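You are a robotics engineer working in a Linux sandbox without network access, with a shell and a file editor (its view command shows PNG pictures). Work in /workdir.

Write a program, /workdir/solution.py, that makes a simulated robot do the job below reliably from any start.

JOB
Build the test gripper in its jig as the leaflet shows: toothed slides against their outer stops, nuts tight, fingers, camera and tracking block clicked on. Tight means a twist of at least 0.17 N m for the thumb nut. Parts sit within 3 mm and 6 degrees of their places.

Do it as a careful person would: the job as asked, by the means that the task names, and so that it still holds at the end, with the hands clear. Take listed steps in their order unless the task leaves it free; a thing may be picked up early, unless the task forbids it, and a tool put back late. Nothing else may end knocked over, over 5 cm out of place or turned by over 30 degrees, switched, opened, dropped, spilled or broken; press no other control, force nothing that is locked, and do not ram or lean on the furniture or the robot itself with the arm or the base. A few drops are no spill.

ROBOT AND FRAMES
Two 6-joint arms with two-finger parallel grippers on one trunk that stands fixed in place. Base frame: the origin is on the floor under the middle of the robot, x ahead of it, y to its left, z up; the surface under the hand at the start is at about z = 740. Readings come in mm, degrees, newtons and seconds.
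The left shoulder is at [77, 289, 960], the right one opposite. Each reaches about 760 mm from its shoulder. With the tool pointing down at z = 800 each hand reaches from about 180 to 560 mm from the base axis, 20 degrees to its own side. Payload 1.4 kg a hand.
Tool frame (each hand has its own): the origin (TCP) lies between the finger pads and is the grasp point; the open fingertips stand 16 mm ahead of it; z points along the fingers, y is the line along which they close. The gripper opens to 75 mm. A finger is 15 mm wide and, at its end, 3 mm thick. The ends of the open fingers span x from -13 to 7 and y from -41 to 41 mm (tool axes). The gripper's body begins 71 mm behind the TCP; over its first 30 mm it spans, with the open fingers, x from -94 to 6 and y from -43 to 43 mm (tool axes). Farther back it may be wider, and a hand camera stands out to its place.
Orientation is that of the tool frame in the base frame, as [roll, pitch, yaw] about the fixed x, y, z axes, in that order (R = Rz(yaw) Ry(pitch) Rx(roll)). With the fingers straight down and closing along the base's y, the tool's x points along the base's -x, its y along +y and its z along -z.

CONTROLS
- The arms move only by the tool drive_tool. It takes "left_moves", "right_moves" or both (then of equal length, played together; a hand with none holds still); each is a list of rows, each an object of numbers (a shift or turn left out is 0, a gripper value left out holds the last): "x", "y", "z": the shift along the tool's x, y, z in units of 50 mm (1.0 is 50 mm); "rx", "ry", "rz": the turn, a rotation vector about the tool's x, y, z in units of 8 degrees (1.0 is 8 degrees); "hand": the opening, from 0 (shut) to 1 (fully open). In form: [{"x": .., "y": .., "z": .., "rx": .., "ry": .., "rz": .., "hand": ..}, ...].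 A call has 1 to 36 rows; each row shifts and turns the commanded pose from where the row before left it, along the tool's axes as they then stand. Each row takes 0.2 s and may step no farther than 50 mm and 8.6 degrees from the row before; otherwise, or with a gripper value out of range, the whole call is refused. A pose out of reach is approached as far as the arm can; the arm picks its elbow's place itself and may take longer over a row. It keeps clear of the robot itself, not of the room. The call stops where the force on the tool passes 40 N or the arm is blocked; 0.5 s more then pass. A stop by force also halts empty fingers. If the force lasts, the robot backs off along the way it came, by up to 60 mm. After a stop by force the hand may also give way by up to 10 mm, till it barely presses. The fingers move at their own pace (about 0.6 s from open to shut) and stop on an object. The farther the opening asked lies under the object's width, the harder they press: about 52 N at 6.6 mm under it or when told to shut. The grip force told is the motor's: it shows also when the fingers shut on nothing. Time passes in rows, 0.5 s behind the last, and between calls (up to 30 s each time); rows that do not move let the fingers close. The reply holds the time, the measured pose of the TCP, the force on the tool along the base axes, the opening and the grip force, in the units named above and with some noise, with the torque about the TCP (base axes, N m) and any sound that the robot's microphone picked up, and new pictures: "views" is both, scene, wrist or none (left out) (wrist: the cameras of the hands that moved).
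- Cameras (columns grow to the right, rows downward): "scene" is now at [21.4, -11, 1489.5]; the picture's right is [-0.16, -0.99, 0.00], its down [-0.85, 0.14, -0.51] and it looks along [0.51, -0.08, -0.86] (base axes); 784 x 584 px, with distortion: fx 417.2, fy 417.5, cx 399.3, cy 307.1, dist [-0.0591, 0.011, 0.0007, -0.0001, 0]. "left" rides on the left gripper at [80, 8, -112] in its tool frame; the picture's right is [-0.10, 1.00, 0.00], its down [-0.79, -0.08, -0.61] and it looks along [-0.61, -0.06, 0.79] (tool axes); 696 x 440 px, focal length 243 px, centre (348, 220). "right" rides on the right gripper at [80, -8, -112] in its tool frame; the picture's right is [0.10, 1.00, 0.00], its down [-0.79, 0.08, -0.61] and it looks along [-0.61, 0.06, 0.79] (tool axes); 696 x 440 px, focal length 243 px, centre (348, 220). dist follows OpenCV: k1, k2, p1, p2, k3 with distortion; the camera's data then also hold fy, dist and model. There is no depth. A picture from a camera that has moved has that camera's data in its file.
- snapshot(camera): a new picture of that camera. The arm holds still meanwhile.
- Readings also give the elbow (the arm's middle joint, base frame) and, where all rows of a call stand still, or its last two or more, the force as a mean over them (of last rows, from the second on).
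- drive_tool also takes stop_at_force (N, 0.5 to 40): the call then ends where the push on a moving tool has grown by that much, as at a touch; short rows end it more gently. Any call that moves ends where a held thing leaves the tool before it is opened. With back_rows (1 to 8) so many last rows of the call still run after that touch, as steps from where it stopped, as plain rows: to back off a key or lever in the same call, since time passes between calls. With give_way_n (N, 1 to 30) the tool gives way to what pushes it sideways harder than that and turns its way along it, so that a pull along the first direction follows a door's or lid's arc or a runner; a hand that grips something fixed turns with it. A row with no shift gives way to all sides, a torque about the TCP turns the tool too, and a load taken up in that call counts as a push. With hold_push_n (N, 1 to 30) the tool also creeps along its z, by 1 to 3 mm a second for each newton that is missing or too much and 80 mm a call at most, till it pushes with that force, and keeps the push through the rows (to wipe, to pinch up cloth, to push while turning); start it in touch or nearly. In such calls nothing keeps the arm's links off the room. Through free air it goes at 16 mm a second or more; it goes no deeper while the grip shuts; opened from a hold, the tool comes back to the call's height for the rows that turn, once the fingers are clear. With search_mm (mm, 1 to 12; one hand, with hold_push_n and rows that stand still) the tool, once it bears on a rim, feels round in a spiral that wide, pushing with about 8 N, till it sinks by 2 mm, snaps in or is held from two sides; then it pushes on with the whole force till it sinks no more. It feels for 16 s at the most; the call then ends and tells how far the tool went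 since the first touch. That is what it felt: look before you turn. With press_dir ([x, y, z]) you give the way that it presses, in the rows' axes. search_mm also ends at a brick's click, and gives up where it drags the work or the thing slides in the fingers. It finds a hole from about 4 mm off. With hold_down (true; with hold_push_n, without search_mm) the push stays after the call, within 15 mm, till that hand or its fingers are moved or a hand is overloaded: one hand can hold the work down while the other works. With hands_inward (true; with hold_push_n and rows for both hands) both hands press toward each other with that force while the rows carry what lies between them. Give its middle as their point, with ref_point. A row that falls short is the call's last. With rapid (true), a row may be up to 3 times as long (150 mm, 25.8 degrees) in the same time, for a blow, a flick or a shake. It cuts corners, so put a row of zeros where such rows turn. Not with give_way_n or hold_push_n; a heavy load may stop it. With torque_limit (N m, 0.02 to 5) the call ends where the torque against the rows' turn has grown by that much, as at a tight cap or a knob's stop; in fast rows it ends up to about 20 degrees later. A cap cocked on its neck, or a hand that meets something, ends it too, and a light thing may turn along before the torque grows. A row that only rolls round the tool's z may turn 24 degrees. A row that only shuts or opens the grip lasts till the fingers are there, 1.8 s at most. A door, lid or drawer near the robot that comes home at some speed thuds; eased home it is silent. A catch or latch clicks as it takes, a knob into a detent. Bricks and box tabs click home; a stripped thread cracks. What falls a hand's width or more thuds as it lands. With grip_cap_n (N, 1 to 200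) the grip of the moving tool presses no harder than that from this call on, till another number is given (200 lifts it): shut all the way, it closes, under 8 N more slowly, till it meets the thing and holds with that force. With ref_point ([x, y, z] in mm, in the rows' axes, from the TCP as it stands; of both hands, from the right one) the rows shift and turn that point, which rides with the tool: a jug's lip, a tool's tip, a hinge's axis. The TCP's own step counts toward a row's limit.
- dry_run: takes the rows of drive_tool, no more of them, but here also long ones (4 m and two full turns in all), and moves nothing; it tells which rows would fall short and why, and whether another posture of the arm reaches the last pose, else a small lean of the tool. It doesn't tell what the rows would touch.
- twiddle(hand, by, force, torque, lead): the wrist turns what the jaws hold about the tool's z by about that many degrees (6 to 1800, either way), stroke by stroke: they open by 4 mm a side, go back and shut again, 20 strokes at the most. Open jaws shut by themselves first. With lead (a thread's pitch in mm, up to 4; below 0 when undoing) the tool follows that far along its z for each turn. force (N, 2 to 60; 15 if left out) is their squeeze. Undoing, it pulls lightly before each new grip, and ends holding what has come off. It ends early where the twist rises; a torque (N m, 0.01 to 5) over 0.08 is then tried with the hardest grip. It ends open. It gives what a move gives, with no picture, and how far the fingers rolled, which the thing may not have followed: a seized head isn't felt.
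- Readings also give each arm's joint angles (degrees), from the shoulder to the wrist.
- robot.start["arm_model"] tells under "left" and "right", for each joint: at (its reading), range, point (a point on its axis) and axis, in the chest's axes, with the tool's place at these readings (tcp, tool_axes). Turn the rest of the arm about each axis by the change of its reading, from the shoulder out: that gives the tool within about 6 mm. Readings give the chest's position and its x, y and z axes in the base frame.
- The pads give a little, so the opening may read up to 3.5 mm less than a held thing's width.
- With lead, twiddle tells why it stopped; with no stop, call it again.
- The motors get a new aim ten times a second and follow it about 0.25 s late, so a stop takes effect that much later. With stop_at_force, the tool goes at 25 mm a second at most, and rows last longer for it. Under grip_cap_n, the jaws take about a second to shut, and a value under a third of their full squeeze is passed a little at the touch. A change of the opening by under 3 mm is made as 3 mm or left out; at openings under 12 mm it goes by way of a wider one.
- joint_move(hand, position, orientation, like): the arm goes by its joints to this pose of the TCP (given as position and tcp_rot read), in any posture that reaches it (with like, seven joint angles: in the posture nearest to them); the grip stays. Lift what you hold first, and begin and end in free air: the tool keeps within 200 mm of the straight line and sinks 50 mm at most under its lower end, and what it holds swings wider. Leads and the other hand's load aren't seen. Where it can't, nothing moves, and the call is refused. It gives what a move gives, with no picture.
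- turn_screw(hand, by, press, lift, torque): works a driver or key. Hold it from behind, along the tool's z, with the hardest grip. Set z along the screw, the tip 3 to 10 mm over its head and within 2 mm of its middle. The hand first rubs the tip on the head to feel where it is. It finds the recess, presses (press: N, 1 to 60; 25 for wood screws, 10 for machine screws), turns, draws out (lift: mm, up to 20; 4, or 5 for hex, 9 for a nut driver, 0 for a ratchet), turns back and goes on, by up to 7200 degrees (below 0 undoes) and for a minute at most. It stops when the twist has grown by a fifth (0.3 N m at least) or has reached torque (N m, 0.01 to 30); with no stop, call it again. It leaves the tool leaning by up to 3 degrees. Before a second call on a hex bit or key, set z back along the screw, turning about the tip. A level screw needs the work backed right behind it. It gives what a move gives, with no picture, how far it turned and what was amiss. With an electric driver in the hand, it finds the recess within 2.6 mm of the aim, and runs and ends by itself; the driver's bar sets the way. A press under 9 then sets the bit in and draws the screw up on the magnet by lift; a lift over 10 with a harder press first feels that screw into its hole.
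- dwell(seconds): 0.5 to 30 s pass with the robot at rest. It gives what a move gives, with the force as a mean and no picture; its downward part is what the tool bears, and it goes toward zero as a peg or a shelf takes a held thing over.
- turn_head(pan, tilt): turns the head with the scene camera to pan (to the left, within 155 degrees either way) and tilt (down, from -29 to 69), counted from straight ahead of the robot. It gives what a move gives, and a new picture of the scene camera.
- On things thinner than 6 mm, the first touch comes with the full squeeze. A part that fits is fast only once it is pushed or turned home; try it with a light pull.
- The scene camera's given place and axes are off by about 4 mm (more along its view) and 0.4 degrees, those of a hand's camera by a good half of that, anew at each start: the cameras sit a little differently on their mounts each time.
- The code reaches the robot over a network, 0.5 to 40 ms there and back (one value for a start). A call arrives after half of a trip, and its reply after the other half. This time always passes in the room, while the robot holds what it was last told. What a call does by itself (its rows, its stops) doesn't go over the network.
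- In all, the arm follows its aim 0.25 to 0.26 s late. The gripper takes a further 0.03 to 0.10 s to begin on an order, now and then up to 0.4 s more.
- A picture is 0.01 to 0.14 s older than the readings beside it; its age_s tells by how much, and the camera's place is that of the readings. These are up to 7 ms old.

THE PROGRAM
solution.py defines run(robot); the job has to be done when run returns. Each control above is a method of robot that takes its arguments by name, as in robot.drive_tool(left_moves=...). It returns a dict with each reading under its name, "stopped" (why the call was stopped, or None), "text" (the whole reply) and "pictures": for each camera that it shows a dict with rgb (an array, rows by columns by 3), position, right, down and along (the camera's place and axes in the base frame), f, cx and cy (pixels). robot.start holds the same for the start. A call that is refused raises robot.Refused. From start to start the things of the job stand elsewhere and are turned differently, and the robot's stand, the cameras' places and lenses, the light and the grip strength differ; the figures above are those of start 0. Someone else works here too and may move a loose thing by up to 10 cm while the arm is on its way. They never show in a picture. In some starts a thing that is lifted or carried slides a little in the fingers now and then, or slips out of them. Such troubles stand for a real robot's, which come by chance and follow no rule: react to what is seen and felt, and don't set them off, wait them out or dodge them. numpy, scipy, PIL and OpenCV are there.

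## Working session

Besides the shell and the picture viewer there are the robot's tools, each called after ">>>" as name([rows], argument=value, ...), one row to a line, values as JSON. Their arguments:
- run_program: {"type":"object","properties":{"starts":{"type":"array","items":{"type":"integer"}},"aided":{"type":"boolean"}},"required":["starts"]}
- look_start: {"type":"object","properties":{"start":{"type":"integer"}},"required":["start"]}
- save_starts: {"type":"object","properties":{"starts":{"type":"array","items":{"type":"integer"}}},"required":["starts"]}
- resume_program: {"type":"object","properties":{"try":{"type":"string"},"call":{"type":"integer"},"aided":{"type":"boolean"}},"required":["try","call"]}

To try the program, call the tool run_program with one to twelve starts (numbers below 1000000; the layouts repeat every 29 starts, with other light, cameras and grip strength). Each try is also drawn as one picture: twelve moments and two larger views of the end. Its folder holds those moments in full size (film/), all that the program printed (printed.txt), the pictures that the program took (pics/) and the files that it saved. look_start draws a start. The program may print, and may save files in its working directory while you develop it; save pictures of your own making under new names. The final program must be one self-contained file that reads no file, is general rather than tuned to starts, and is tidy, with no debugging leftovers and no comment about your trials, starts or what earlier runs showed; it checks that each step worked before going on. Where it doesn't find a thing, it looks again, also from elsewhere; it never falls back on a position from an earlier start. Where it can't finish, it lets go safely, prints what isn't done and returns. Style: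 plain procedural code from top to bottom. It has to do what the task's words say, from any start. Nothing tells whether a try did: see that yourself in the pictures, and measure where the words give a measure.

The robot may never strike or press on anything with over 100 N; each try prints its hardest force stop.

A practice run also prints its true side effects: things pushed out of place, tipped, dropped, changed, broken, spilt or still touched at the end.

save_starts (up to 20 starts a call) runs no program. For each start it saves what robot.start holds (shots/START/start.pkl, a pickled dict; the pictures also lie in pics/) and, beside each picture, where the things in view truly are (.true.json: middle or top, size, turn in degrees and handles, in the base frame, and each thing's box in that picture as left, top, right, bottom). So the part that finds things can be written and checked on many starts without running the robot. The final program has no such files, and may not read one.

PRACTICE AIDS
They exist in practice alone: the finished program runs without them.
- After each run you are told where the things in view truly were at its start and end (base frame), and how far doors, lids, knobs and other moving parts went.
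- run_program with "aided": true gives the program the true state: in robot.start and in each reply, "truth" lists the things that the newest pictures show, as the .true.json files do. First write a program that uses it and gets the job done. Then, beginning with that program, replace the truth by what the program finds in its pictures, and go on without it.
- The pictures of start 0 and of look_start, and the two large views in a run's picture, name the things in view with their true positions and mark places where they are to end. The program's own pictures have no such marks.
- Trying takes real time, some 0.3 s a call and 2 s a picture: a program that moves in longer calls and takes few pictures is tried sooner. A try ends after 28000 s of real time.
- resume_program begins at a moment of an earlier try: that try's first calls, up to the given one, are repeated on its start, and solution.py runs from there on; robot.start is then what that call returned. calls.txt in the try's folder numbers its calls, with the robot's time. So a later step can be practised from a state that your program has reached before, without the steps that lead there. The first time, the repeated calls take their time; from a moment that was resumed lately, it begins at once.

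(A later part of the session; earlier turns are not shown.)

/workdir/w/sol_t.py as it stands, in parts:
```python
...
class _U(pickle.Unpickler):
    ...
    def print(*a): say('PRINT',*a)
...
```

View /workdir/runs/080_start802003/film.png

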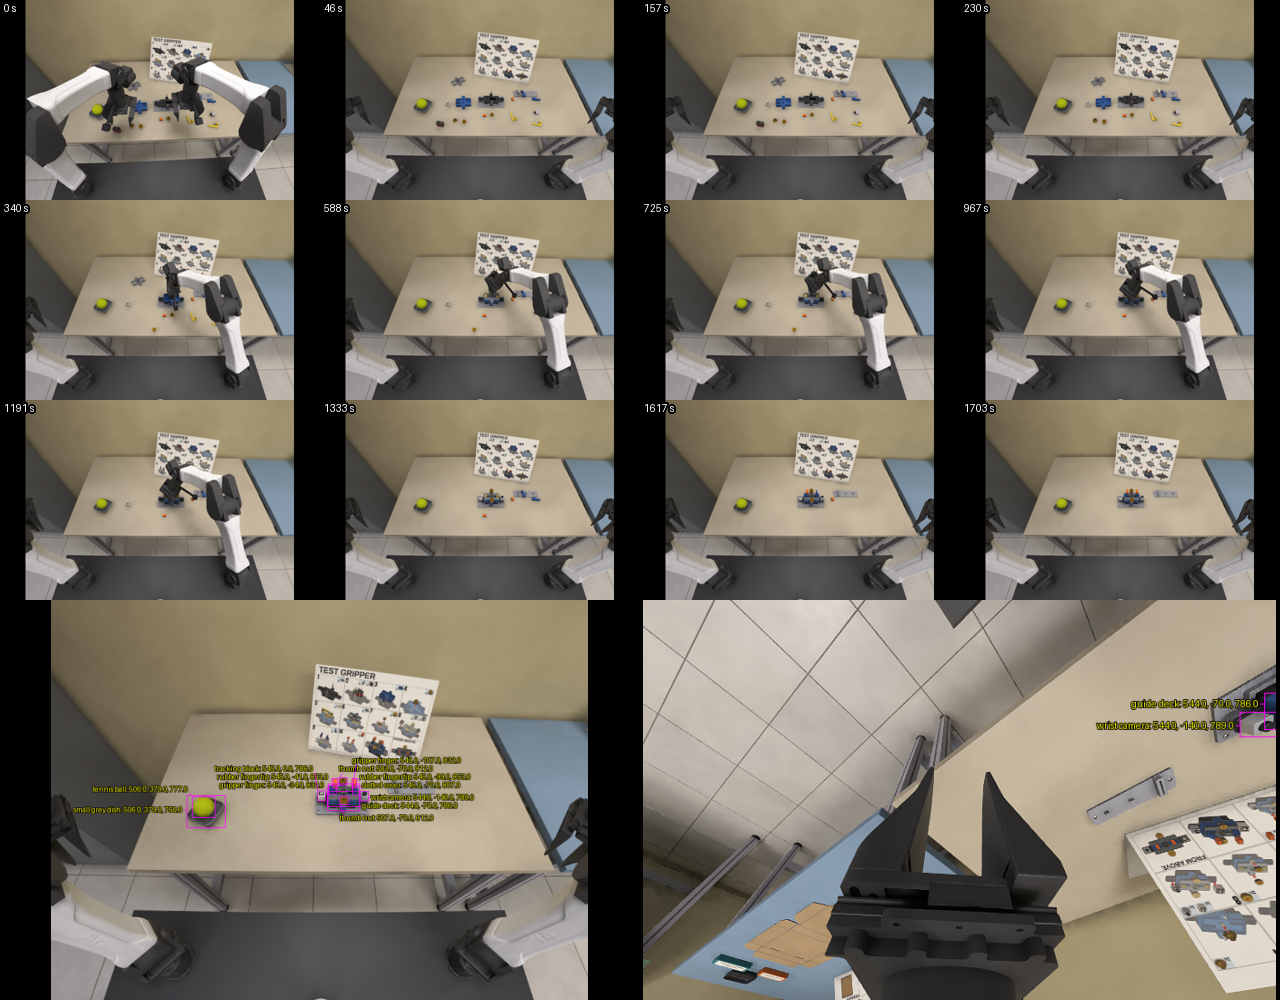

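```bash
cd /workdir; md5sum solution.py; df -h /workdir | tail -1
```

```text
64fe728e7b9dfc339d97f6cb1420923e  solution.py
/dev/vda        252G   25G   57G  31% /
```

>>> run_program(starts=[772817,128024,934658,38522,374857,269577,330147,35935,547631,943658,291196,192710])

```text
start 772817: the program ran to its end; ended at 1943 s after 1051 calls; force stops 0; side effects: none; picture: runs/081_start772817/film.png
truly, at the start (base frame, mm): servo motor middle [544.0, 228.0, 766.0], turned -154.0 degrees; driver card middle [665.0, -264.0, 762.0], turned -90.0 degrees; guide deck middle [445.0, 82.0, 752.0], turned -29.0 degrees; brass pinion middle [473.0, 239.0, 749.0], turned 48.0 degrees; toothed slide middle [546.0, -246.0, 753.0], turned 22.0 degrees; toothed slide middle [487.0, -446.0, 753.0], turned -35.0 degrees; slotted cover middle [714.0, 235.0, 748.0], turned 96.0 degrees; rubber fingertip middle [475.0, -216.0, 749.0], turned 73.0 degrees; rubber fingertip middle [595.0, -378.0, 749.0], turned -162.0 degrees; thumb nut middle [485.0, -164.0, 748.0], turned -85.0 degrees; gripper finger middle [732.0, -208.0, 748.0], turned 112.0 degrees; thumb nut middle [412.0, -109.0, 748.0], turned 54.0 degrees; gripper finger middle [562.0, -452.0, 748.0], turned 32.0 degrees; wrist camera middle [584.0, -305.0, 752.0], turned -136.0 degrees; tracking block middle [721.0, -85.0, 752.0], turned -126.0 degrees; tennis ball middle [490.0, 371.0, 777.0], turned -109.0 degrees
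truly, at the end (base frame, mm): guide deck middle [595.0, -70.0, 786.0], turned -91.0 degrees; brass pinion middle [595.0, -70.0, 800.0], turned -2.0 degrees; toothed slide middle [603.0, -53.0, 804.0], turned 89.0 degrees; slotted cover middle [595.0, -70.0, 807.0], turned 89.0 degrees; rubber fingertip middle [595.0, -98.0, 853.0], turned 87.0 degrees; rubber fingertip middle [596.0, -41.0, 853.0], turned -91.0 degrees; thumb nut middle [633.0, -70.0, 812.0], turned -78.0 degrees; gripper finger middle [595.0, -105.0, 832.0], turned -93.0 degrees; thumb nut middle [557.0, -70.0, 812.0], turned 84.0 degrees; gripper finger middle [595.0, -34.0, 832.0], turned 90.0 degrees; wrist camera middle [594.0, -140.0, 789.0], turned 89.0 degrees; tracking block middle [596.0, 0.0, 786.0], turned -91.0 degrees; tennis ball middle [490.0, 371.0, 777.0], turned -109.0 degrees; small grey dish middle [490.0, 371.0, 750.0], turned -109.0 degrees
Trouble: the servo does not sit right.
The servo is in place.
The driver card is in place.
The guide deck is in place.
The pinion is in place.
The left slide is in place.
The right slide is in place.
The cover is in place.
The far thumb nut is in place.
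The near thumb nut is in place.
The tracking block is in place.
The wrist camera is in place.
The left finger is in place.
The right finger is in place.
The left fingertip is in place.
The right fingertip is in place.
The gripper is built.

start 128024: the program ran to its end; ended at 1603 s after 858 calls; force stops 0; side effects: none; picture: runs/081_start128024/film.png
truly, at the start (base frame, mm): servo motor middle [594.0, 61.0, 766.0], turned -121.0 degrees; driver card middle [565.0, -214.0, 762.0], turned -90.0 degrees; guide deck middle [468.0, 205.0, 752.0], turned 120.0 degrees; brass pinion middle [317.0, 179.0, 749.0], turned -45.0 degrees; toothed slide middle [350.0, -155.0, 753.0], turned 126.0 degrees; toothed slide middle [377.0, -435.0, 753.0], turned 15.0 degrees; slotted cover middle [621.0, 282.0, 748.0], turned -93.0 degrees; rubber fingertip middle [332.0, -27.0, 749.0], turned -159.0 degrees; rubber fingertip middle [412.0, -294.0, 749.0], turned 30.0 degrees; thumb nut middle [411.0, -101.0, 748.0], turned 174.0 degrees; gripper finger middle [508.0, -353.0, 748.0], turned 25.0 degrees; thumb nut middle [381.0, 5.0, 748.0], turned 11.0 degrees; gripper finger middle [591.0, -419.0, 748.0], turned -89.0 degrees; wrist camera middle [400.0, -248.0, 752.0], turned -170.0 degrees; tracking block middle [604.0, 137.0, 752.0], turned 9.0 degrees; gripper housing middle [495.0, -20.0, 779.0], turned -90.0 degrees
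truly, at the end (base frame, mm): guide deck middle [494.0, -20.0, 786.0], turned 90.0 degrees; brass pinion middle [495.0, -20.0, 800.0], turned -91.0 degrees; toothed slide middle [503.0, -3.0, 804.0], turned 90.0 degrees; slotted cover middle [495.0, -20.0, 807.0], turned -90.0 degrees; rubber fingertip middle [495.0, 9.0, 853.0], turned -91.0 degrees; rubber fingertip middle [494.0, -49.0, 853.0], turned 89.0 degrees; thumb nut middle [533.0, -20.0, 812.0], turned 90.0 degrees; gripper finger middle [495.0, 16.0, 832.0], turned 89.0 degrees; thumb nut middle [457.0, -20.0, 812.0], turned -30.0 degrees; gripper finger middle [494.0, -56.0, 832.0], turned -91.0 degrees; wrist camera middle [495.0, -90.0, 789.0], turned -90.0 degrees; tracking block middle [495.0, 50.0, 786.0], turned -90.0 degrees; tennis ball middle [362.0, 372.0, 777.0], turned -84.0 degrees; small grey dish middle [362.0, 372.0, 750.0], turned -84.0 degrees
The servo is in place.
The driver card is in place.
The guide deck is in place.
The pinion is in place.
The left slide is in place.
Trouble: the slide is not where it was.
The right slide is in place.
The cover is in place.
The far thumb nut is in place.
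The near thumb nut is in place.
The tracking block is in place.
The wrist camera is in place.
The left finger is in place.
The right finger is in place.
The left fingertip is in place.
The right fingertip is in place.
The gripper is built.

start 934658: the program ran to its end; ended at 1754 s after 934 calls; force stops 0; side effects: none; picture: runs/081_start934658/film.png
truly, at the start (base frame, mm): servo motor middle [349.0, 367.0, 766.0], turned 45.0 degrees; driver card middle [565.0, -214.0, 762.0], turned -90.0 degrees; guide deck middle [369.0, 119.0, 752.0], turned -77.0 degrees; brass pinion middle [397.0, 235.0, 749.0], turned -133.0 degrees; toothed slide middle [371.0, -127.0, 753.0], turned 56.0 degrees; toothed slide middle [301.0, -265.0, 753.0], turned -94.0 degrees; slotted cover middle [630.0, -2.0, 748.0], turned -74.0 degrees; rubber fingertip middle [355.0, -268.0, 749.0], turned -97.0 degrees; rubber fingertip middle [636.0, -432.0, 749.0], turned -49.0 degrees; thumb nut middle [277.0, -37.0, 748.0], turned -28.0 degrees; gripper finger middle [612.0, -119.0, 748.0], turned 180.0 degrees; thumb nut middle [391.0, -5.0, 748.0], turned -94.0 degrees; gripper finger middle [609.0, -283.0, 751.0], turned -41.0 degrees; wrist camera middle [437.0, -302.0, 752.0], turned -33.0 degrees; tracking block middle [480.0, 176.0, 752.0], turned 78.0 degrees; gripper housing middle [495.0, -20.0, 779.0], turned -90.0 degrees
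truly, at the end (base frame, mm): guide deck middle [494.0, -21.0, 786.0], turned -91.0 degrees; brass pinion middle [495.0, -20.0, 800.0], turned 180.0 degrees; toothed slide middle [503.0, -4.0, 804.0], turned 89.0 degrees; slotted cover middle [494.0, -21.0, 807.0], turned -91.0 degrees; rubber fingertip middle [495.0, 9.0, 853.0], turned -90.0 degrees; rubber fingertip middle [494.0, -50.0, 853.0], turned 88.0 degrees; thumb nut middle [457.0, -20.0, 812.0], turned 120.0 degrees; gripper finger middle [494.0, -57.0, 832.0], turned -91.0 degrees; thumb nut middle [533.0, -21.0, 812.0], turned -122.0 degrees; gripper finger middle [495.0, 15.0, 832.0], turned 90.0 degrees; wrist camera middle [494.0, -91.0, 789.0], turned -91.0 degrees; tracking block middle [495.0, 49.0, 786.0], turned -90.0 degrees; tennis ball middle [498.0, 357.0, 777.0], turned -124.0 degrees; small grey dish middle [498.0, 357.0, 750.0], turned -124.0 degrees
The servo is in place.
The driver card is in place.
The guide deck is in place.
The pinion is in place.
The left slide is in place.
The right slide is in place.
The cover is in place.
The far thumb nut is in place.
The near thumb nut is in place.
The tracking block is in place.
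The wrist camera is in place.
The left finger is in place.
The right finger is in place.
The left fingertip is in place.
The right fingertip is in place.
The gripper is built.

start 38522: the program ran to its end; ended at 1738 s after 896 calls; force stops 0; side effects: none; picture: runs/081_start38522/film.png
truly, at the start (base frame, mm): servo motor middle [332.0, 285.0, 766.0], turned 13.0 degrees; driver card middle [565.0, -114.0, 762.0], turned -90.0 degrees; guide deck middle [552.0, 296.0, 752.0], turned -27.0 degrees; brass pinion middle [398.0, 63.0, 749.0], turned -139.0 degrees; toothed slide middle [300.0, -21.0, 753.0], turned -75.0 degrees; toothed slide middle [459.0, -97.0, 753.0], turned -63.0 degrees; slotted cover middle [624.0, 86.0, 748.0], turned -160.0 degrees; rubber fingertip middle [645.0, -220.0, 749.0], turned -176.0 degrees; rubber fingertip middle [297.0, -271.0, 749.0], turned 131.0 degrees; thumb nut middle [364.0, 127.0, 748.0], turned 131.0 degrees; gripper finger middle [587.0, -207.0, 753.0], turned 27.0 degrees; thumb nut middle [403.0, -50.0, 748.0], turned -7.0 degrees; gripper finger middle [452.0, -292.0, 748.0], turned 25.0 degrees; wrist camera middle [435.0, -224.0, 752.0], turned 100.0 degrees; tracking block middle [558.0, 447.0, 752.0], turned -149.0 degrees; gripper housing middle [495.0, 80.0, 779.0], turned -90.0 degrees
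truly, at the end (base frame, mm): guide deck middle [494.0, 79.0, 786.0], turned -90.0 degrees; slotted cover middle [494.0, 79.0, 807.0], turned -90.0 degrees; rubber fingertip middle [494.0, 50.0, 853.0], turned -90.0 degrees; rubber fingertip middle [494.0, 108.0, 853.0], turned -91.0 degrees; thumb nut middle [457.0, 79.0, 812.0], turned 9.0 degrees; gripper finger middle [494.0, 43.0, 832.0], turned -90.0 degrees; thumb nut middle [533.0, 79.0, 812.0], turned -121.0 degrees; gripper finger middle [494.0, 115.0, 832.0], turned 89.0 degrees; wrist camera middle [495.0, 9.0, 789.0], turned -90.0 degrees; tracking block middle [495.0, 149.0, 786.0], turned -91.0 degrees; tennis ball middle [372.0, 496.0, 777.0], turned -56.0 degrees; small grey dish middle [372.0, 496.0, 750.0], turned -56.0 degrees
The servo is in place.
The driver card is in place.
The guide deck is in place.
The pinion is in place.
The left slide is in place.
The right slide is in place.
The cover is in place.
Trouble: the nut has turned in the jaws, and its tilt can't be told from above.
The far thumb nut is in place.
Trouble: the left arm was stopped: stopped in row 4 (left hand): the held thing left the tool; the commanded pose is now the measured one.
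The near thumb nut is in place.
The tracking block is in place.
The wrist camera is in place.
The left finger is in place.
The right finger is in place.
The left fingertip is in place.
The right fingertip is in place.
The gripper is built.

start 374857: the program ran to its end; ended at 1640 s after 881 calls; force stops 0; side effects: none; picture: runs/081_start374857/film.png
truly, at the start (base frame, mm): servo motor middle [418.0, 111.0, 766.0], turned -140.0 degrees; driver card middle [565.0, -214.0, 762.0], turned -90.0 degrees; guide deck middle [627.0, 260.0, 752.0], turned -88.0 degrees; brass pinion middle [381.0, 397.0, 749.0], turned 154.0 degrees; toothed slide middle [344.0, -213.0, 753.0], turned -127.0 degrees; toothed slide middle [475.0, -385.0, 753.0], turned 127.0 degrees; slotted cover middle [657.0, 12.0, 748.0], turned -166.0 degrees; rubber fingertip middle [303.0, -356.0, 749.0], turned 104.0 degrees; rubber fingertip middle [504.0, -180.0, 749.0], turned 42.0 degrees; thumb nut middle [357.0, -26.0, 748.0], turned 100.0 degrees; gripper finger middle [630.0, -277.0, 748.0], turned -140.0 degrees; thumb nut middle [404.0, -127.0, 748.0], turned 81.0 degrees; gripper finger middle [631.0, -385.0, 748.0], turned -155.0 degrees; wrist camera middle [412.0, -317.0, 752.0], turned -179.0 degrees; tracking block middle [396.0, 51.0, 752.0], turned -112.0 degrees; gripper housing middle [495.0, -20.0, 779.0], turned -90.0 degrees
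truly, at the end (base frame, mm): guide deck middle [494.0, -21.0, 786.0], turned -90.0 degrees; brass pinion middle [495.0, -20.0, 800.0], turned 91.0 degrees; toothed slide middle [503.0, -3.0, 804.0], turned 90.0 degrees; slotted cover middle [494.0, -21.0, 807.0], turned -90.0 degrees; rubber fingertip middle [494.0, -50.0, 853.0], turned 89.0 degrees; rubber fingertip middle [495.0, 9.0, 853.0], turned 90.0 degrees; thumb nut middle [457.0, -20.0, 812.0], turned 76.0 degrees; gripper finger middle [494.0, -57.0, 832.0], turned -91.0 degrees; thumb nut middle [533.0, -21.0, 812.0], turned 85.0 degrees; gripper finger middle [495.0, 16.0, 832.0], turned 90.0 degrees; wrist camera middle [494.0, -91.0, 789.0], turned -90.0 degrees; tracking block middle [495.0, 49.0, 786.0], turned -90.0 degrees; tennis ball middle [491.0, 393.0, 777.0], turned -86.0 degrees; small grey dish middle [491.0, 393.0, 750.0], turned -86.0 degrees
The servo is in place.
The driver card is in place.
The guide deck is in place.
The pinion is in place.
The left slide is in place.
The right slide is in place.
The cover is in place.
The far thumb nut is in place.
The near thumb nut is in place.
The tracking block is in place.
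The wrist camera is in place.
The left finger is in place.
The right finger is in place.
The left fingertip is in place.
The right fingertip is in place.
The gripper is built.

start 269577: the program ran to its end; ended at 1600 s after 851 calls; force stops 0; side effects: none; picture: runs/081_start269577/film.png
truly, at the start (base frame, mm): servo motor middle [358.0, 255.0, 766.0], turned -113.0 degrees; driver card middle [565.0, -214.0, 762.0], turned -90.0 degrees; guide deck middle [479.0, 158.0, 752.0], turned -114.0 degrees; brass pinion middle [309.0, 147.0, 749.0], turned 60.0 degrees; toothed slide middle [344.0, -92.0, 753.0], turned 154.0 degrees; toothed slide middle [329.0, -285.0, 753.0], turned 107.0 degrees; slotted cover middle [647.0, 173.0, 748.0], turned -84.0 degrees; rubber fingertip middle [411.0, -300.0, 749.0], turned -95.0 degrees; rubber fingertip middle [376.0, -206.0, 749.0], turned -152.0 degrees; thumb nut middle [397.0, 2.0, 748.0], turned -166.0 degrees; gripper finger middle [543.0, -251.0, 753.0], turned 135.0 degrees; thumb nut middle [301.0, 67.0, 748.0], turned -38.0 degrees; gripper finger middle [659.0, -356.0, 748.0], turned -80.0 degrees; wrist camera middle [447.0, -353.0, 752.0], turned -64.0 degrees; tracking block middle [618.0, 262.0, 752.0], turned 154.0 degrees; gripper housing middle [495.0, -20.0, 779.0], turned -90.0 degrees
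truly, at the end (base frame, mm): guide deck middle [494.0, -20.0, 786.0], turned -90.0 degrees; brass pinion middle [495.0, -21.0, 800.0], turned -1.0 degrees; toothed slide middle [502.0, -4.0, 804.0], turned 90.0 degrees; slotted cover middle [494.0, -20.0, 807.0], turned -90.0 degrees; rubber fingertip middle [494.0, -50.0, 853.0], turned -91.0 degrees; rubber fingertip middle [495.0, 8.0, 853.0], turned -90.0 degrees; thumb nut middle [533.0, -21.0, 812.0], turned 71.0 degrees; gripper finger middle [495.0, 15.0, 832.0], turned 90.0 degrees; thumb nut middle [457.0, -20.0, 812.0], turned 86.0 degrees; gripper finger middle [494.0, -57.0, 832.0], turned -91.0 degrees; wrist camera middle [494.0, -91.0, 789.0], turned -91.0 degrees; tracking block middle [495.0, 49.0, 786.0], turned -91.0 degrees; tennis ball middle [462.0, 400.0, 777.0], turned -83.0 degrees; small grey dish middle [462.0, 400.0, 750.0], turned -83.0 degrees
The servo is in place.
The driver card is in place.
The guide deck is in place.
The pinion is in place.
The left slide is in place.
The right slide is in place.
The cover is in place.
The far thumb nut is in place.
The near thumb nut is in place.
Trouble: the left arm was stopped: stopped in row 33 (left hand): the held thing left the tool; the commanded pose is now the measured one.
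The tracking block is in place.
The wrist camera is in place.
The left finger is in place.
The right finger is in place.
The left fingertip is in place.
The right fingertip is in place.
The gripper is built.

start 330147: the program ran to its end; ended at 1478 s after 792 calls; force stops 0; side effects: none; picture: runs/081_start330147/film.png
truly, at the start (base frame, mm): servo motor middle [414.0, 273.0, 766.0], turned -104.0 degrees; driver card middle [565.0, -214.0, 762.0], turned -90.0 degrees; guide deck middle [335.0, 138.0, 752.0], turned -1.0 degrees; brass pinion middle [348.0, 280.0, 749.0], turned 106.0 degrees; toothed slide middle [377.0, -131.0, 753.0], turned -156.0 degrees; toothed slide middle [351.0, -249.0, 753.0], turned -67.0 degrees; slotted cover middle [553.0, 193.0, 748.0], turned -125.0 degrees; rubber fingertip middle [402.0, -218.0, 749.0], turned -5.0 degrees; rubber fingertip middle [661.0, -173.0, 749.0], turned -158.0 degrees; thumb nut middle [344.0, -8.0, 748.0], turned 50.0 degrees; gripper finger middle [490.0, -205.0, 748.0], turned 157.0 degrees; thumb nut middle [313.0, -67.0, 748.0], turned -89.0 degrees; gripper finger middle [609.0, -419.0, 748.0], turned -7.0 degrees; wrist camera middle [461.0, -314.0, 752.0], turned -72.0 degrees; tracking block middle [445.0, 198.0, 752.0], turned -135.0 degrees; gripper housing middle [495.0, -20.0, 779.0], turned -90.0 degrees
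truly, at the end (base frame, mm): guide deck middle [494.0, -21.0, 786.0], turned 90.0 degrees; brass pinion middle [495.0, -21.0, 800.0], turned 179.0 degrees; toothed slide middle [503.0, -4.0, 804.0], turned 90.0 degrees; slotted cover middle [494.0, -21.0, 807.0], turned -90.0 degrees; rubber fingertip middle [495.0, 8.0, 853.0], turned -90.0 degrees; rubber fingertip middle [494.0, -50.0, 853.0], turned -90.0 degrees; thumb nut middle [533.0, -21.0, 812.0], turned -3.0 degrees; gripper finger middle [495.0, 15.0, 832.0], turned 89.0 degrees; thumb nut middle [457.0, -21.0, 812.0], turned -107.0 degrees; gripper finger middle [495.0, -57.0, 832.0], turned -90.0 degrees; wrist camera middle [495.0, -91.0, 789.0], turned -91.0 degrees; tracking block middle [495.0, 49.0, 786.0], turned -90.0 degrees; tennis ball middle [584.0, 431.0, 777.0], turned -61.0 degrees; small grey dish middle [584.0, 431.0, 750.0], turned -61.0 degrees
The servo is in place.
The driver card is in place.
The guide deck is in place.
The pinion is in place.
The left slide is in place.
The right slide is in place.
The cover is in place.
The far thumb nut is in place.
The near thumb nut is in place.
The tracking block is in place.
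The wrist camera is in place.
The left finger is in place.
The right finger is in place.
The left fingertip is in place.
The right fingertip is in place.
The gripper is built.

start 35935: the program ran to its end; ended at 1775 s after 899 calls; force stops 0; side effects: none; picture: runs/081_start35935/film.png
truly, at the start (base frame, mm): servo motor middle [398.0, 325.0, 766.0], turned 130.0 degrees; driver card middle [565.0, -214.0, 762.0], turned -90.0 degrees; guide deck middle [390.0, 194.0, 752.0], turned 175.0 degrees; brass pinion middle [398.0, 17.0, 749.0], turned -144.0 degrees; toothed slide middle [317.0, -224.0, 753.0], turned -52.0 degrees; toothed slide middle [363.0, -319.0, 753.0], turned -130.0 degrees; slotted cover middle [585.0, 319.0, 748.0], turned -101.0 degrees; rubber fingertip middle [356.0, -60.0, 749.0], turned -71.0 degrees; rubber fingertip middle [487.0, -145.0, 749.0], turned 166.0 degrees; thumb nut middle [402.0, 84.0, 748.0], turned -171.0 degrees; gripper finger middle [650.0, -240.0, 748.0], turned -37.0 degrees; thumb nut middle [386.0, -109.0, 748.0], turned 133.0 degrees; gripper finger middle [645.0, -349.0, 748.0], turned -144.0 degrees; wrist camera middle [457.0, -285.0, 752.0], turned 100.0 degrees; tracking block middle [490.0, 186.0, 752.0], turned -5.0 degrees; tennis ball middle [441.0, 434.0, 777.0], turned -67.0 degrees
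truly, at the end (base frame, mm): guide deck middle [494.0, -21.0, 786.0], turned 90.0 degrees; brass pinion middle [495.0, -21.0, 800.0], turned -180.0 degrees; toothed slide middle [503.0, -3.0, 804.0], turned 90.0 degrees; toothed slide middle [486.0, -38.0, 804.0], turned -90.0 degrees; slotted cover middle [494.0, -21.0, 807.0], turned -90.0 degrees; rubber fingertip middle [494.0, 9.0, 853.0], turned -90.0 degrees; rubber fingertip middle [494.0, -50.0, 853.0], turned 89.0 degrees; thumb nut middle [457.0, -21.0, 812.0], turned -102.0 degrees; gripper finger middle [494.0, -57.0, 832.0], turned -90.0 degrees; thumb nut middle [533.0, -21.0, 812.0], turned 76.0 degrees; gripper finger middle [495.0, 16.0, 832.0], turned 90.0 degrees; wrist camera middle [495.0, -91.0, 789.0], turned -90.0 degrees; tracking block middle [495.0, 49.0, 786.0], turned -91.0 degrees; tennis ball middle [441.0, 434.0, 777.0], turned -67.0 degrees; small grey dish middle [441.0, 434.0, 750.0], turned -67.0 degrees
The servo is in place.
The driver card is in place.
The guide deck is in place.
The pinion is in place.
The left slide is in place.
The right slide is in place.
The cover is in place.
The far thumb nut is in place.
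Trouble: the nut has turned in the jaws, and its tilt can't be told from above.
The near thumb nut is in place.
The tracking block is in place.
The wrist camera is in place.
Trouble: the right arm was stopped: stopped in row 23 (right hand): the held thing left the tool; the commanded pose is now the measured one.
The left finger is in place.
The right finger is in place.
The left fingertip is in place.
The right fingertip is in place.
The gripper is built.

start 547631: the program ran to its end; ended at 1565 s after 832 calls; force stops 0; side effects: none; picture: runs/081_start547631/film.png
truly, at the start (base frame, mm): servo motor middle [326.0, 250.0, 766.0], turned 17.0 degrees; driver card middle [565.0, -164.0, 762.0], turned -90.0 degrees; guide deck middle [655.0, -30.0, 752.0], turned 29.0 degrees; brass pinion middle [481.0, 300.0, 749.0], turned 48.0 degrees; toothed slide middle [382.0, -171.0, 753.0], turned 41.0 degrees; toothed slide middle [423.0, -257.0, 753.0], turned -115.0 degrees; slotted cover middle [649.0, 242.0, 748.0], turned 162.0 degrees; rubber fingertip middle [517.0, -98.0, 749.0], turned 119.0 degrees; rubber fingertip middle [667.0, -144.0, 749.0], turned -141.0 degrees; thumb nut middle [404.0, 72.0, 748.0], turned -32.0 degrees; gripper finger middle [617.0, -202.0, 749.0], turned 56.0 degrees; thumb nut middle [291.0, 30.0, 748.0], turned -24.0 degrees; gripper finger middle [600.0, -247.0, 752.0], turned -52.0 degrees; wrist camera middle [456.0, -147.0, 752.0], turned 5.0 degrees; tracking block middle [433.0, 352.0, 752.0], turned -17.0 degrees; gripper housing middle [495.0, 30.0, 779.0], turned -90.0 degrees
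truly, at the end (base frame, mm): guide deck middle [495.0, 30.0, 786.0], turned 90.0 degrees; slotted cover middle [495.0, 30.0, 807.0], turned 90.0 degrees; rubber fingertip middle [495.0, 58.0, 853.0], turned 90.0 degrees; rubber fingertip middle [495.0, 0.0, 853.0], turned -89.0 degrees; thumb nut middle [533.0, 30.0, 812.0], turned 171.0 degrees; gripper finger middle [495.0, -7.0, 832.0], turned -90.0 degrees; thumb nut middle [457.0, 29.0, 812.0], turned 91.0 degrees; gripper finger middle [495.0, 65.0, 832.0], turned 89.0 degrees; wrist camera middle [496.0, -40.0, 789.0], turned -90.0 degrees; tracking block middle [495.0, 100.0, 786.0], turned -90.0 degrees; tennis ball middle [522.0, 473.0, 777.0], turned -66.0 degrees; small grey dish middle [522.0, 473.0, 750.0], turned -66.0 degrees
The servo is in place.
The driver card is in place.
The guide deck is in place.
The pinion is in place.
The left slide is in place.
The right slide is in place.
The cover is in place.
The far thumb nut is in place.
The near thumb nut is in place.
The tracking block is in place.
The wrist camera is in place.
The left finger is in place.
The right finger is in place.
The left fingertip is in place.
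The right fingertip is in place.
The gripper is built.

start 943658: the program ran to its end; ended at 1623 s after 844 calls; force stops 0; side effects: none; picture: runs/081_start943658/film.png
truly, at the start (base frame, mm): servo motor middle [621.0, 109.0, 766.0], turned -130.0 degrees; driver card middle [515.0, -64.0, 762.0], turned -90.0 degrees; guide deck middle [281.0, 403.0, 752.0], turned 53.0 degrees; brass pinion middle [517.0, 267.0, 749.0], turned -161.0 degrees; toothed slide middle [264.0, 7.0, 753.0], turned 37.0 degrees; toothed slide middle [304.0, -116.0, 753.0], turned -21.0 degrees; slotted cover middle [475.0, 378.0, 748.0], turned 75.0 degrees; rubber fingertip middle [454.0, 283.0, 749.0], turned 131.0 degrees; rubber fingertip middle [369.0, 31.0, 749.0], turned -140.0 degrees; thumb nut middle [338.0, 85.0, 748.0], turned 113.0 degrees; gripper finger middle [417.0, -104.0, 748.0], turned 165.0 degrees; thumb nut middle [354.0, -15.0, 748.0], turned -85.0 degrees; gripper finger middle [547.0, -276.0, 748.0], turned -139.0 degrees; wrist camera middle [392.0, -243.0, 752.0], turned 56.0 degrees; tracking block middle [381.0, 285.0, 752.0], turned 113.0 degrees; gripper housing middle [445.0, 130.0, 779.0], turned -90.0 degrees
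truly, at the end (base frame, mm): guide deck middle [444.0, 130.0, 786.0], turned 90.0 degrees; brass pinion middle [444.0, 130.0, 800.0], turned 180.0 degrees; toothed slide middle [453.0, 148.0, 804.0], turned 90.0 degrees; toothed slide middle [436.0, 114.0, 804.0], turned -91.0 degrees; slotted cover middle [444.0, 130.0, 807.0], turned -90.0 degrees; rubber fingertip middle [444.0, 101.0, 853.0], turned 90.0 degrees; rubber fingertip middle [444.0, 160.0, 853.0], turned -91.0 degrees; thumb nut middle [407.0, 130.0, 812.0], turned 26.0 degrees; gripper finger middle [445.0, 167.0, 832.0], turned 89.0 degrees; thumb nut middle [483.0, 130.0, 812.0], turned -108.0 degrees; gripper finger middle [444.0, 94.0, 832.0], turned -91.0 degrees; wrist camera middle [445.0, 60.0, 789.0], turned -90.0 degrees; tracking block middle [445.0, 200.0, 786.0], turned -90.0 degrees; tennis ball middle [523.0, 558.0, 777.0], turned -63.0 degrees; small grey dish middle [523.0, 558.0, 750.0], turned -63.0 degrees
The servo is in place.
The driver card is in place.
The guide deck is in place.
The pinion is in place.
Trouble: the jaws did not close on the slide as planned.
The left slide is in place.
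The right slide is in place.
The cover is in place.
The far thumb nut is in place.
The near thumb nut is in place.
The tracking block is in place.
The wrist camera is in place.
The left finger is in place.
The right finger is in place.
The left fingertip is in place.
The right fingertip is in place.
The gripper is built.

start 291196: the program ran to its end; ended at 1511 s after 795 calls; force stops 0; side effects: none; picture: runs/081_start291196/film.png
truly, at the start (base frame, mm): servo motor middle [410.0, 266.0, 766.0], turned 144.0 degrees; driver card middle [565.0, -114.0, 762.0], turned -90.0 degrees; guide deck middle [614.0, 108.0, 752.0], turned -178.0 degrees; brass pinion middle [301.0, 342.0, 749.0], turned -109.0 degrees; toothed slide middle [316.0, -185.0, 753.0], turned 109.0 degrees; toothed slide middle [480.0, -221.0, 753.0], turned 143.0 degrees; slotted cover middle [566.0, 319.0, 748.0], turned 152.0 degrees; rubber fingertip middle [564.0, -302.0, 749.0], turned -49.0 degrees; rubber fingertip middle [398.0, 120.0, 749.0], turned -105.0 degrees; thumb nut middle [351.0, 216.0, 748.0], turned 121.0 degrees; gripper finger middle [584.0, -193.0, 753.0], turned -138.0 degrees; thumb nut middle [309.0, 21.0, 748.0], turned 144.0 degrees; gripper finger middle [443.0, -293.0, 748.0], turned -127.0 degrees; wrist camera middle [384.0, -175.0, 752.0], turned -144.0 degrees; tracking block middle [471.0, 278.0, 752.0], turned -2.0 degrees; gripper housing middle [495.0, 80.0, 779.0], turned -90.0 degrees
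truly, at the end (base frame, mm): guide deck middle [495.0, 80.0, 786.0], turned 90.0 degrees; brass pinion middle [495.0, 80.0, 800.0], turned 0.0 degrees; toothed slide middle [503.0, 97.0, 804.0], turned 90.0 degrees; slotted cover middle [495.0, 80.0, 807.0], turned 90.0 degrees; rubber fingertip middle [495.0, 51.0, 853.0], turned -91.0 degrees; rubber fingertip middle [495.0, 109.0, 853.0], turned -91.0 degrees; thumb nut middle [533.0, 80.0, 812.0], turned -63.0 degrees; gripper finger middle [495.0, 116.0, 832.0], turned 89.0 degrees; thumb nut middle [457.0, 80.0, 812.0], turned 48.0 degrees; gripper finger middle [495.0, 44.0, 832.0], turned -91.0 degrees; wrist camera middle [495.0, 10.0, 789.0], turned -91.0 degrees; tracking block middle [496.0, 150.0, 786.0], turned -91.0 degrees; tennis ball middle [452.0, 521.0, 777.0], turned -75.0 degrees; small grey dish middle [452.0, 521.0, 750.0], turned -75.0 degrees
The servo is in place.
The driver card is in place.
The guide deck is in place.
Trouble: the jaws did not close on the pinion as planned.
The pinion is in place.
The left slide is in place.
The right slide is in place.
The cover is in place.
The far thumb nut is in place.
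The near thumb nut is in place.
The tracking block is in place.
The wrist camera is in place.
The left finger is in place.
The right finger is in place.
The left fingertip is in place.
The right fingertip is in place.
The gripper is built.

start 192710: the program ran to its end; ended at 1777 s after 952 calls; force stops 0; side effects: none; picture: runs/081_start192710/film.png
truly, at the start (base frame, mm): servo motor middle [357.0, 282.0, 766.0], turned 46.0 degrees; driver card middle [615.0, -164.0, 762.0], turned -90.0 degrees; guide deck middle [397.0, 137.0, 752.0], turned -97.0 degrees; brass pinion middle [529.0, 306.0, 749.0], turned 125.0 degrees; toothed slide middle [465.0, -190.0, 753.0], turned -30.0 degrees; toothed slide middle [458.0, -353.0, 753.0], turned -41.0 degrees; slotted cover middle [698.0, 6.0, 748.0], turned 87.0 degrees; rubber fingertip middle [681.0, -160.0, 749.0], turned 62.0 degrees; rubber fingertip middle [441.0, -127.0, 749.0], turned 42.0 degrees; thumb nut middle [327.0, 43.0, 748.0], turned 162.0 degrees; gripper finger middle [600.0, -241.0, 753.0], turned 3.0 degrees; thumb nut middle [434.0, -5.0, 748.0], turned -15.0 degrees; gripper finger middle [660.0, -387.0, 748.0], turned 82.0 degrees; wrist camera middle [396.0, -272.0, 752.0], turned -157.0 degrees; tracking block middle [484.0, 163.0, 752.0], turned -60.0 degrees; gripper housing middle [545.0, 30.0, 779.0], turned -90.0 degrees
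truly, at the end (base frame, mm): guide deck middle [544.0, 29.0, 786.0], turned -90.0 degrees; brass pinion middle [545.0, 29.0, 800.0], turned 90.0 degrees; toothed slide middle [553.0, 46.0, 804.0], turned 90.0 degrees; slotted cover middle [544.0, 29.0, 807.0], turned 90.0 degrees; rubber fingertip middle [544.0, 0.0, 853.0], turned 89.0 degrees; rubber fingertip middle [545.0, 58.0, 853.0], turned 91.0 degrees; thumb nut middle [507.0, 29.0, 812.0], turned 126.0 degrees; gripper finger middle [544.0, -7.0, 832.0], turned -91.0 degrees; thumb nut middle [583.0, 29.0, 812.0], turned -88.0 degrees; gripper finger middle [545.0, 65.0, 832.0], turned 91.0 degrees; wrist camera middle [545.0, -41.0, 789.0], turned -90.0 degrees; tracking block middle [545.0, 99.0, 786.0], turned -90.0 degrees; tennis ball middle [485.0, 417.0, 777.0], turned -83.0 degrees; small grey dish middle [485.0, 417.0, 750.0], turned -83.0 degrees
The servo is in place.
The driver card is in place.
The guide deck is in place.
The pinion is in place.
The left slide is in place.
The right slide is in place.
The cover is in place.
The far thumb nut is in place.
The near thumb nut is in place.
Trouble: the block is not where it was.
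The tracking block is in place.
The wrist camera is in place.
The left finger is in place.
The right finger is in place.
The left fingertip is in place.
The right fingertip is in place.
The gripper is built.
```

```bash
cd /workdir; grep -n '"camera"' -A3 src/c_kit.py | head -30; grep -n "def camera_shape" -A14 src/c_kit.py; ls runs/081_start772817; ls runs/081_start772817/pics | tail -5; ls runs/081_start772817/film
```

```text
191:    "camera": dict(shape=camera_shape(), colours=[GREY], turns=4, tones=camera_tones(), lies=True, faint=True,
192-                   grips=flat_grips([(0, 0, 12.5)], 24, 24) + flat_grips([(0, 0, 19)], 24, 24, cost=8)),
193-    "finger": dict(shape=finger_shape(), colours=[BLUE], turns=1, lies=True,
194-                   grips=flat_grips([(-9, 0, 44)], 8.1, 16) + flat_grips([(0, 0, 8.5)], 18.2, 16)
--
222:    leaflet_step("wrist camera", "camera", "housing", shift(70, 0, 34), 10, free=4, snaps=True),
223-    leaflet_step("left finger", "finger", "left slide", shift(0, 0, 13.4), 12, free=4, snaps=True),
224-    leaflet_step("right finger", "finger", "right slide", shift(0, 0, 13.4), 12, free=4, snaps=True),
225-    leaflet_step("left fingertip", "tip", "left finger", shift(-9, 0, 38.6), 16),
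92:def camera_shape():
93-    return shape(square(0, 0, 24, 0, 23, 2.7, 0.8) + rod(0, 0, 14.9, 23, 29.6, 0.2)
94-                 + moved(UNDERSIDE, square_mark(0, 0, 12.2, -0.4)))
95-
96-
97-def finger_shape():
98-    profiles = [rectangle(-9.1, 9.1, 0, 15.7), [(-9.1, 15.7), (9.1, 15.7), (-5, 34.2), (-13.1, 34.2)],
99-                [(-13.1, 34.2), (-5, 34.2), (-5, 53.2), (-5.8, 54), (-12.3, 54), (-13.1, 53.2)]]
100-    return shape([piece for profile in profiles for piece in moved(rx(90), prism(profile, -8, 8))]
101-                 + moved(UNDERSIDE, square_mark(0, 0, 11.4, -0.3)))
102-
103-
104-def tip_shape():
105-    return shape(box(-7, 7, -11, 11, 0, 18, 2.4, 0.4) + moved(UNDERSIDE, mark(rectangle(-4.5, 4.5, -8.5, 8.5), -0.2)))
106-
calls.txt
film
film.png
pics
printed.txt
solution.py
993_right.png
997_left.json
997_left.png
999_left.json
999_left.png
00_0s.png
01_76s.png
02_133s.png
03_269s.png
04_454s.png
05_661s.png
06_815s.png
07_1067s.png
08_1383s.png
09_1696s.png
10_1796s.png
11_1943s.png
```

```bash
cd /workdir; python3 - <<'E'
import glob,json,cv2,numpy as np,os
def crops(run,P,n=8):
    out=[]
    fs=sorted(glob.glob(f'runs/{run}/pics/*.json'),key=lambda f:int(os.path.basename(f).split('_')[0]))
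    fs=[f for f in fs if 'scene' not in f]
    cand=[]
    for f in fs[int(len(fs)*0.72):]:
        j=json.load(open(f))
        d=np.array(P)-np.array(j['position']); c=np.array([d@j['right'],d@j['down'],d@j['along']])
        if c[2]<40: continue
        u,v=j['cx']+j['f']*c[0]/c[2],j['cy']+j['f']*c[1]/c[2]
        if 60<u<636 and 60<v<380 and np.linalg.norm(d)<210: cand.append((np.degrees(np.arctan2(d[1],d[0])),np.linalg.norm(d),f,u,v))
    bins={}
    for a in cand:
        k=round(a[0]/25)
        if k not in bins or a[1]<bins[k][1]: bins[k]=a
    for k in sorted(bins)[:n]:
        a,dist,f,u,v=bins[k]; im=cv2.imread(f[:-5]+'.png'); h=int(243*42/dist)
        c=cv2.getRectSubPix(im,(2*h,2*h),(u,v)); c=cv2.resize(c,(250,250),interpolation=cv2.INTER_CUBIC)
        cv2.putText(c,f'{os.path.basename(f)[:-5]} az{a:.0f}',(3,14),0,0.5,(255,0,255),1); out.append(c)
    while len(out)<n: out.append(np.zeros((250,250,3),np.uint8))
    return np.hstack(out)
print(json.load(open('runs/081_start772817/pics/999_left.json')).keys())
cv2.imwrite('w/a.png',np.vstack([crops('081_start772817',[594,-140,789],6),crops('080_start802003',[544,-140,789],6),crops('081_start943658',[445,60,789],6)]))
E
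grep -c . runs/081_start772817/calls.txt; grep -i -n "snap\b\|click" runs/081_start772817/calls.txt | head
```

```text
dict_keys(['position', 'right', 'down', 'along', 'f', 'cx', 'cy', 'age_s'])
1051
```

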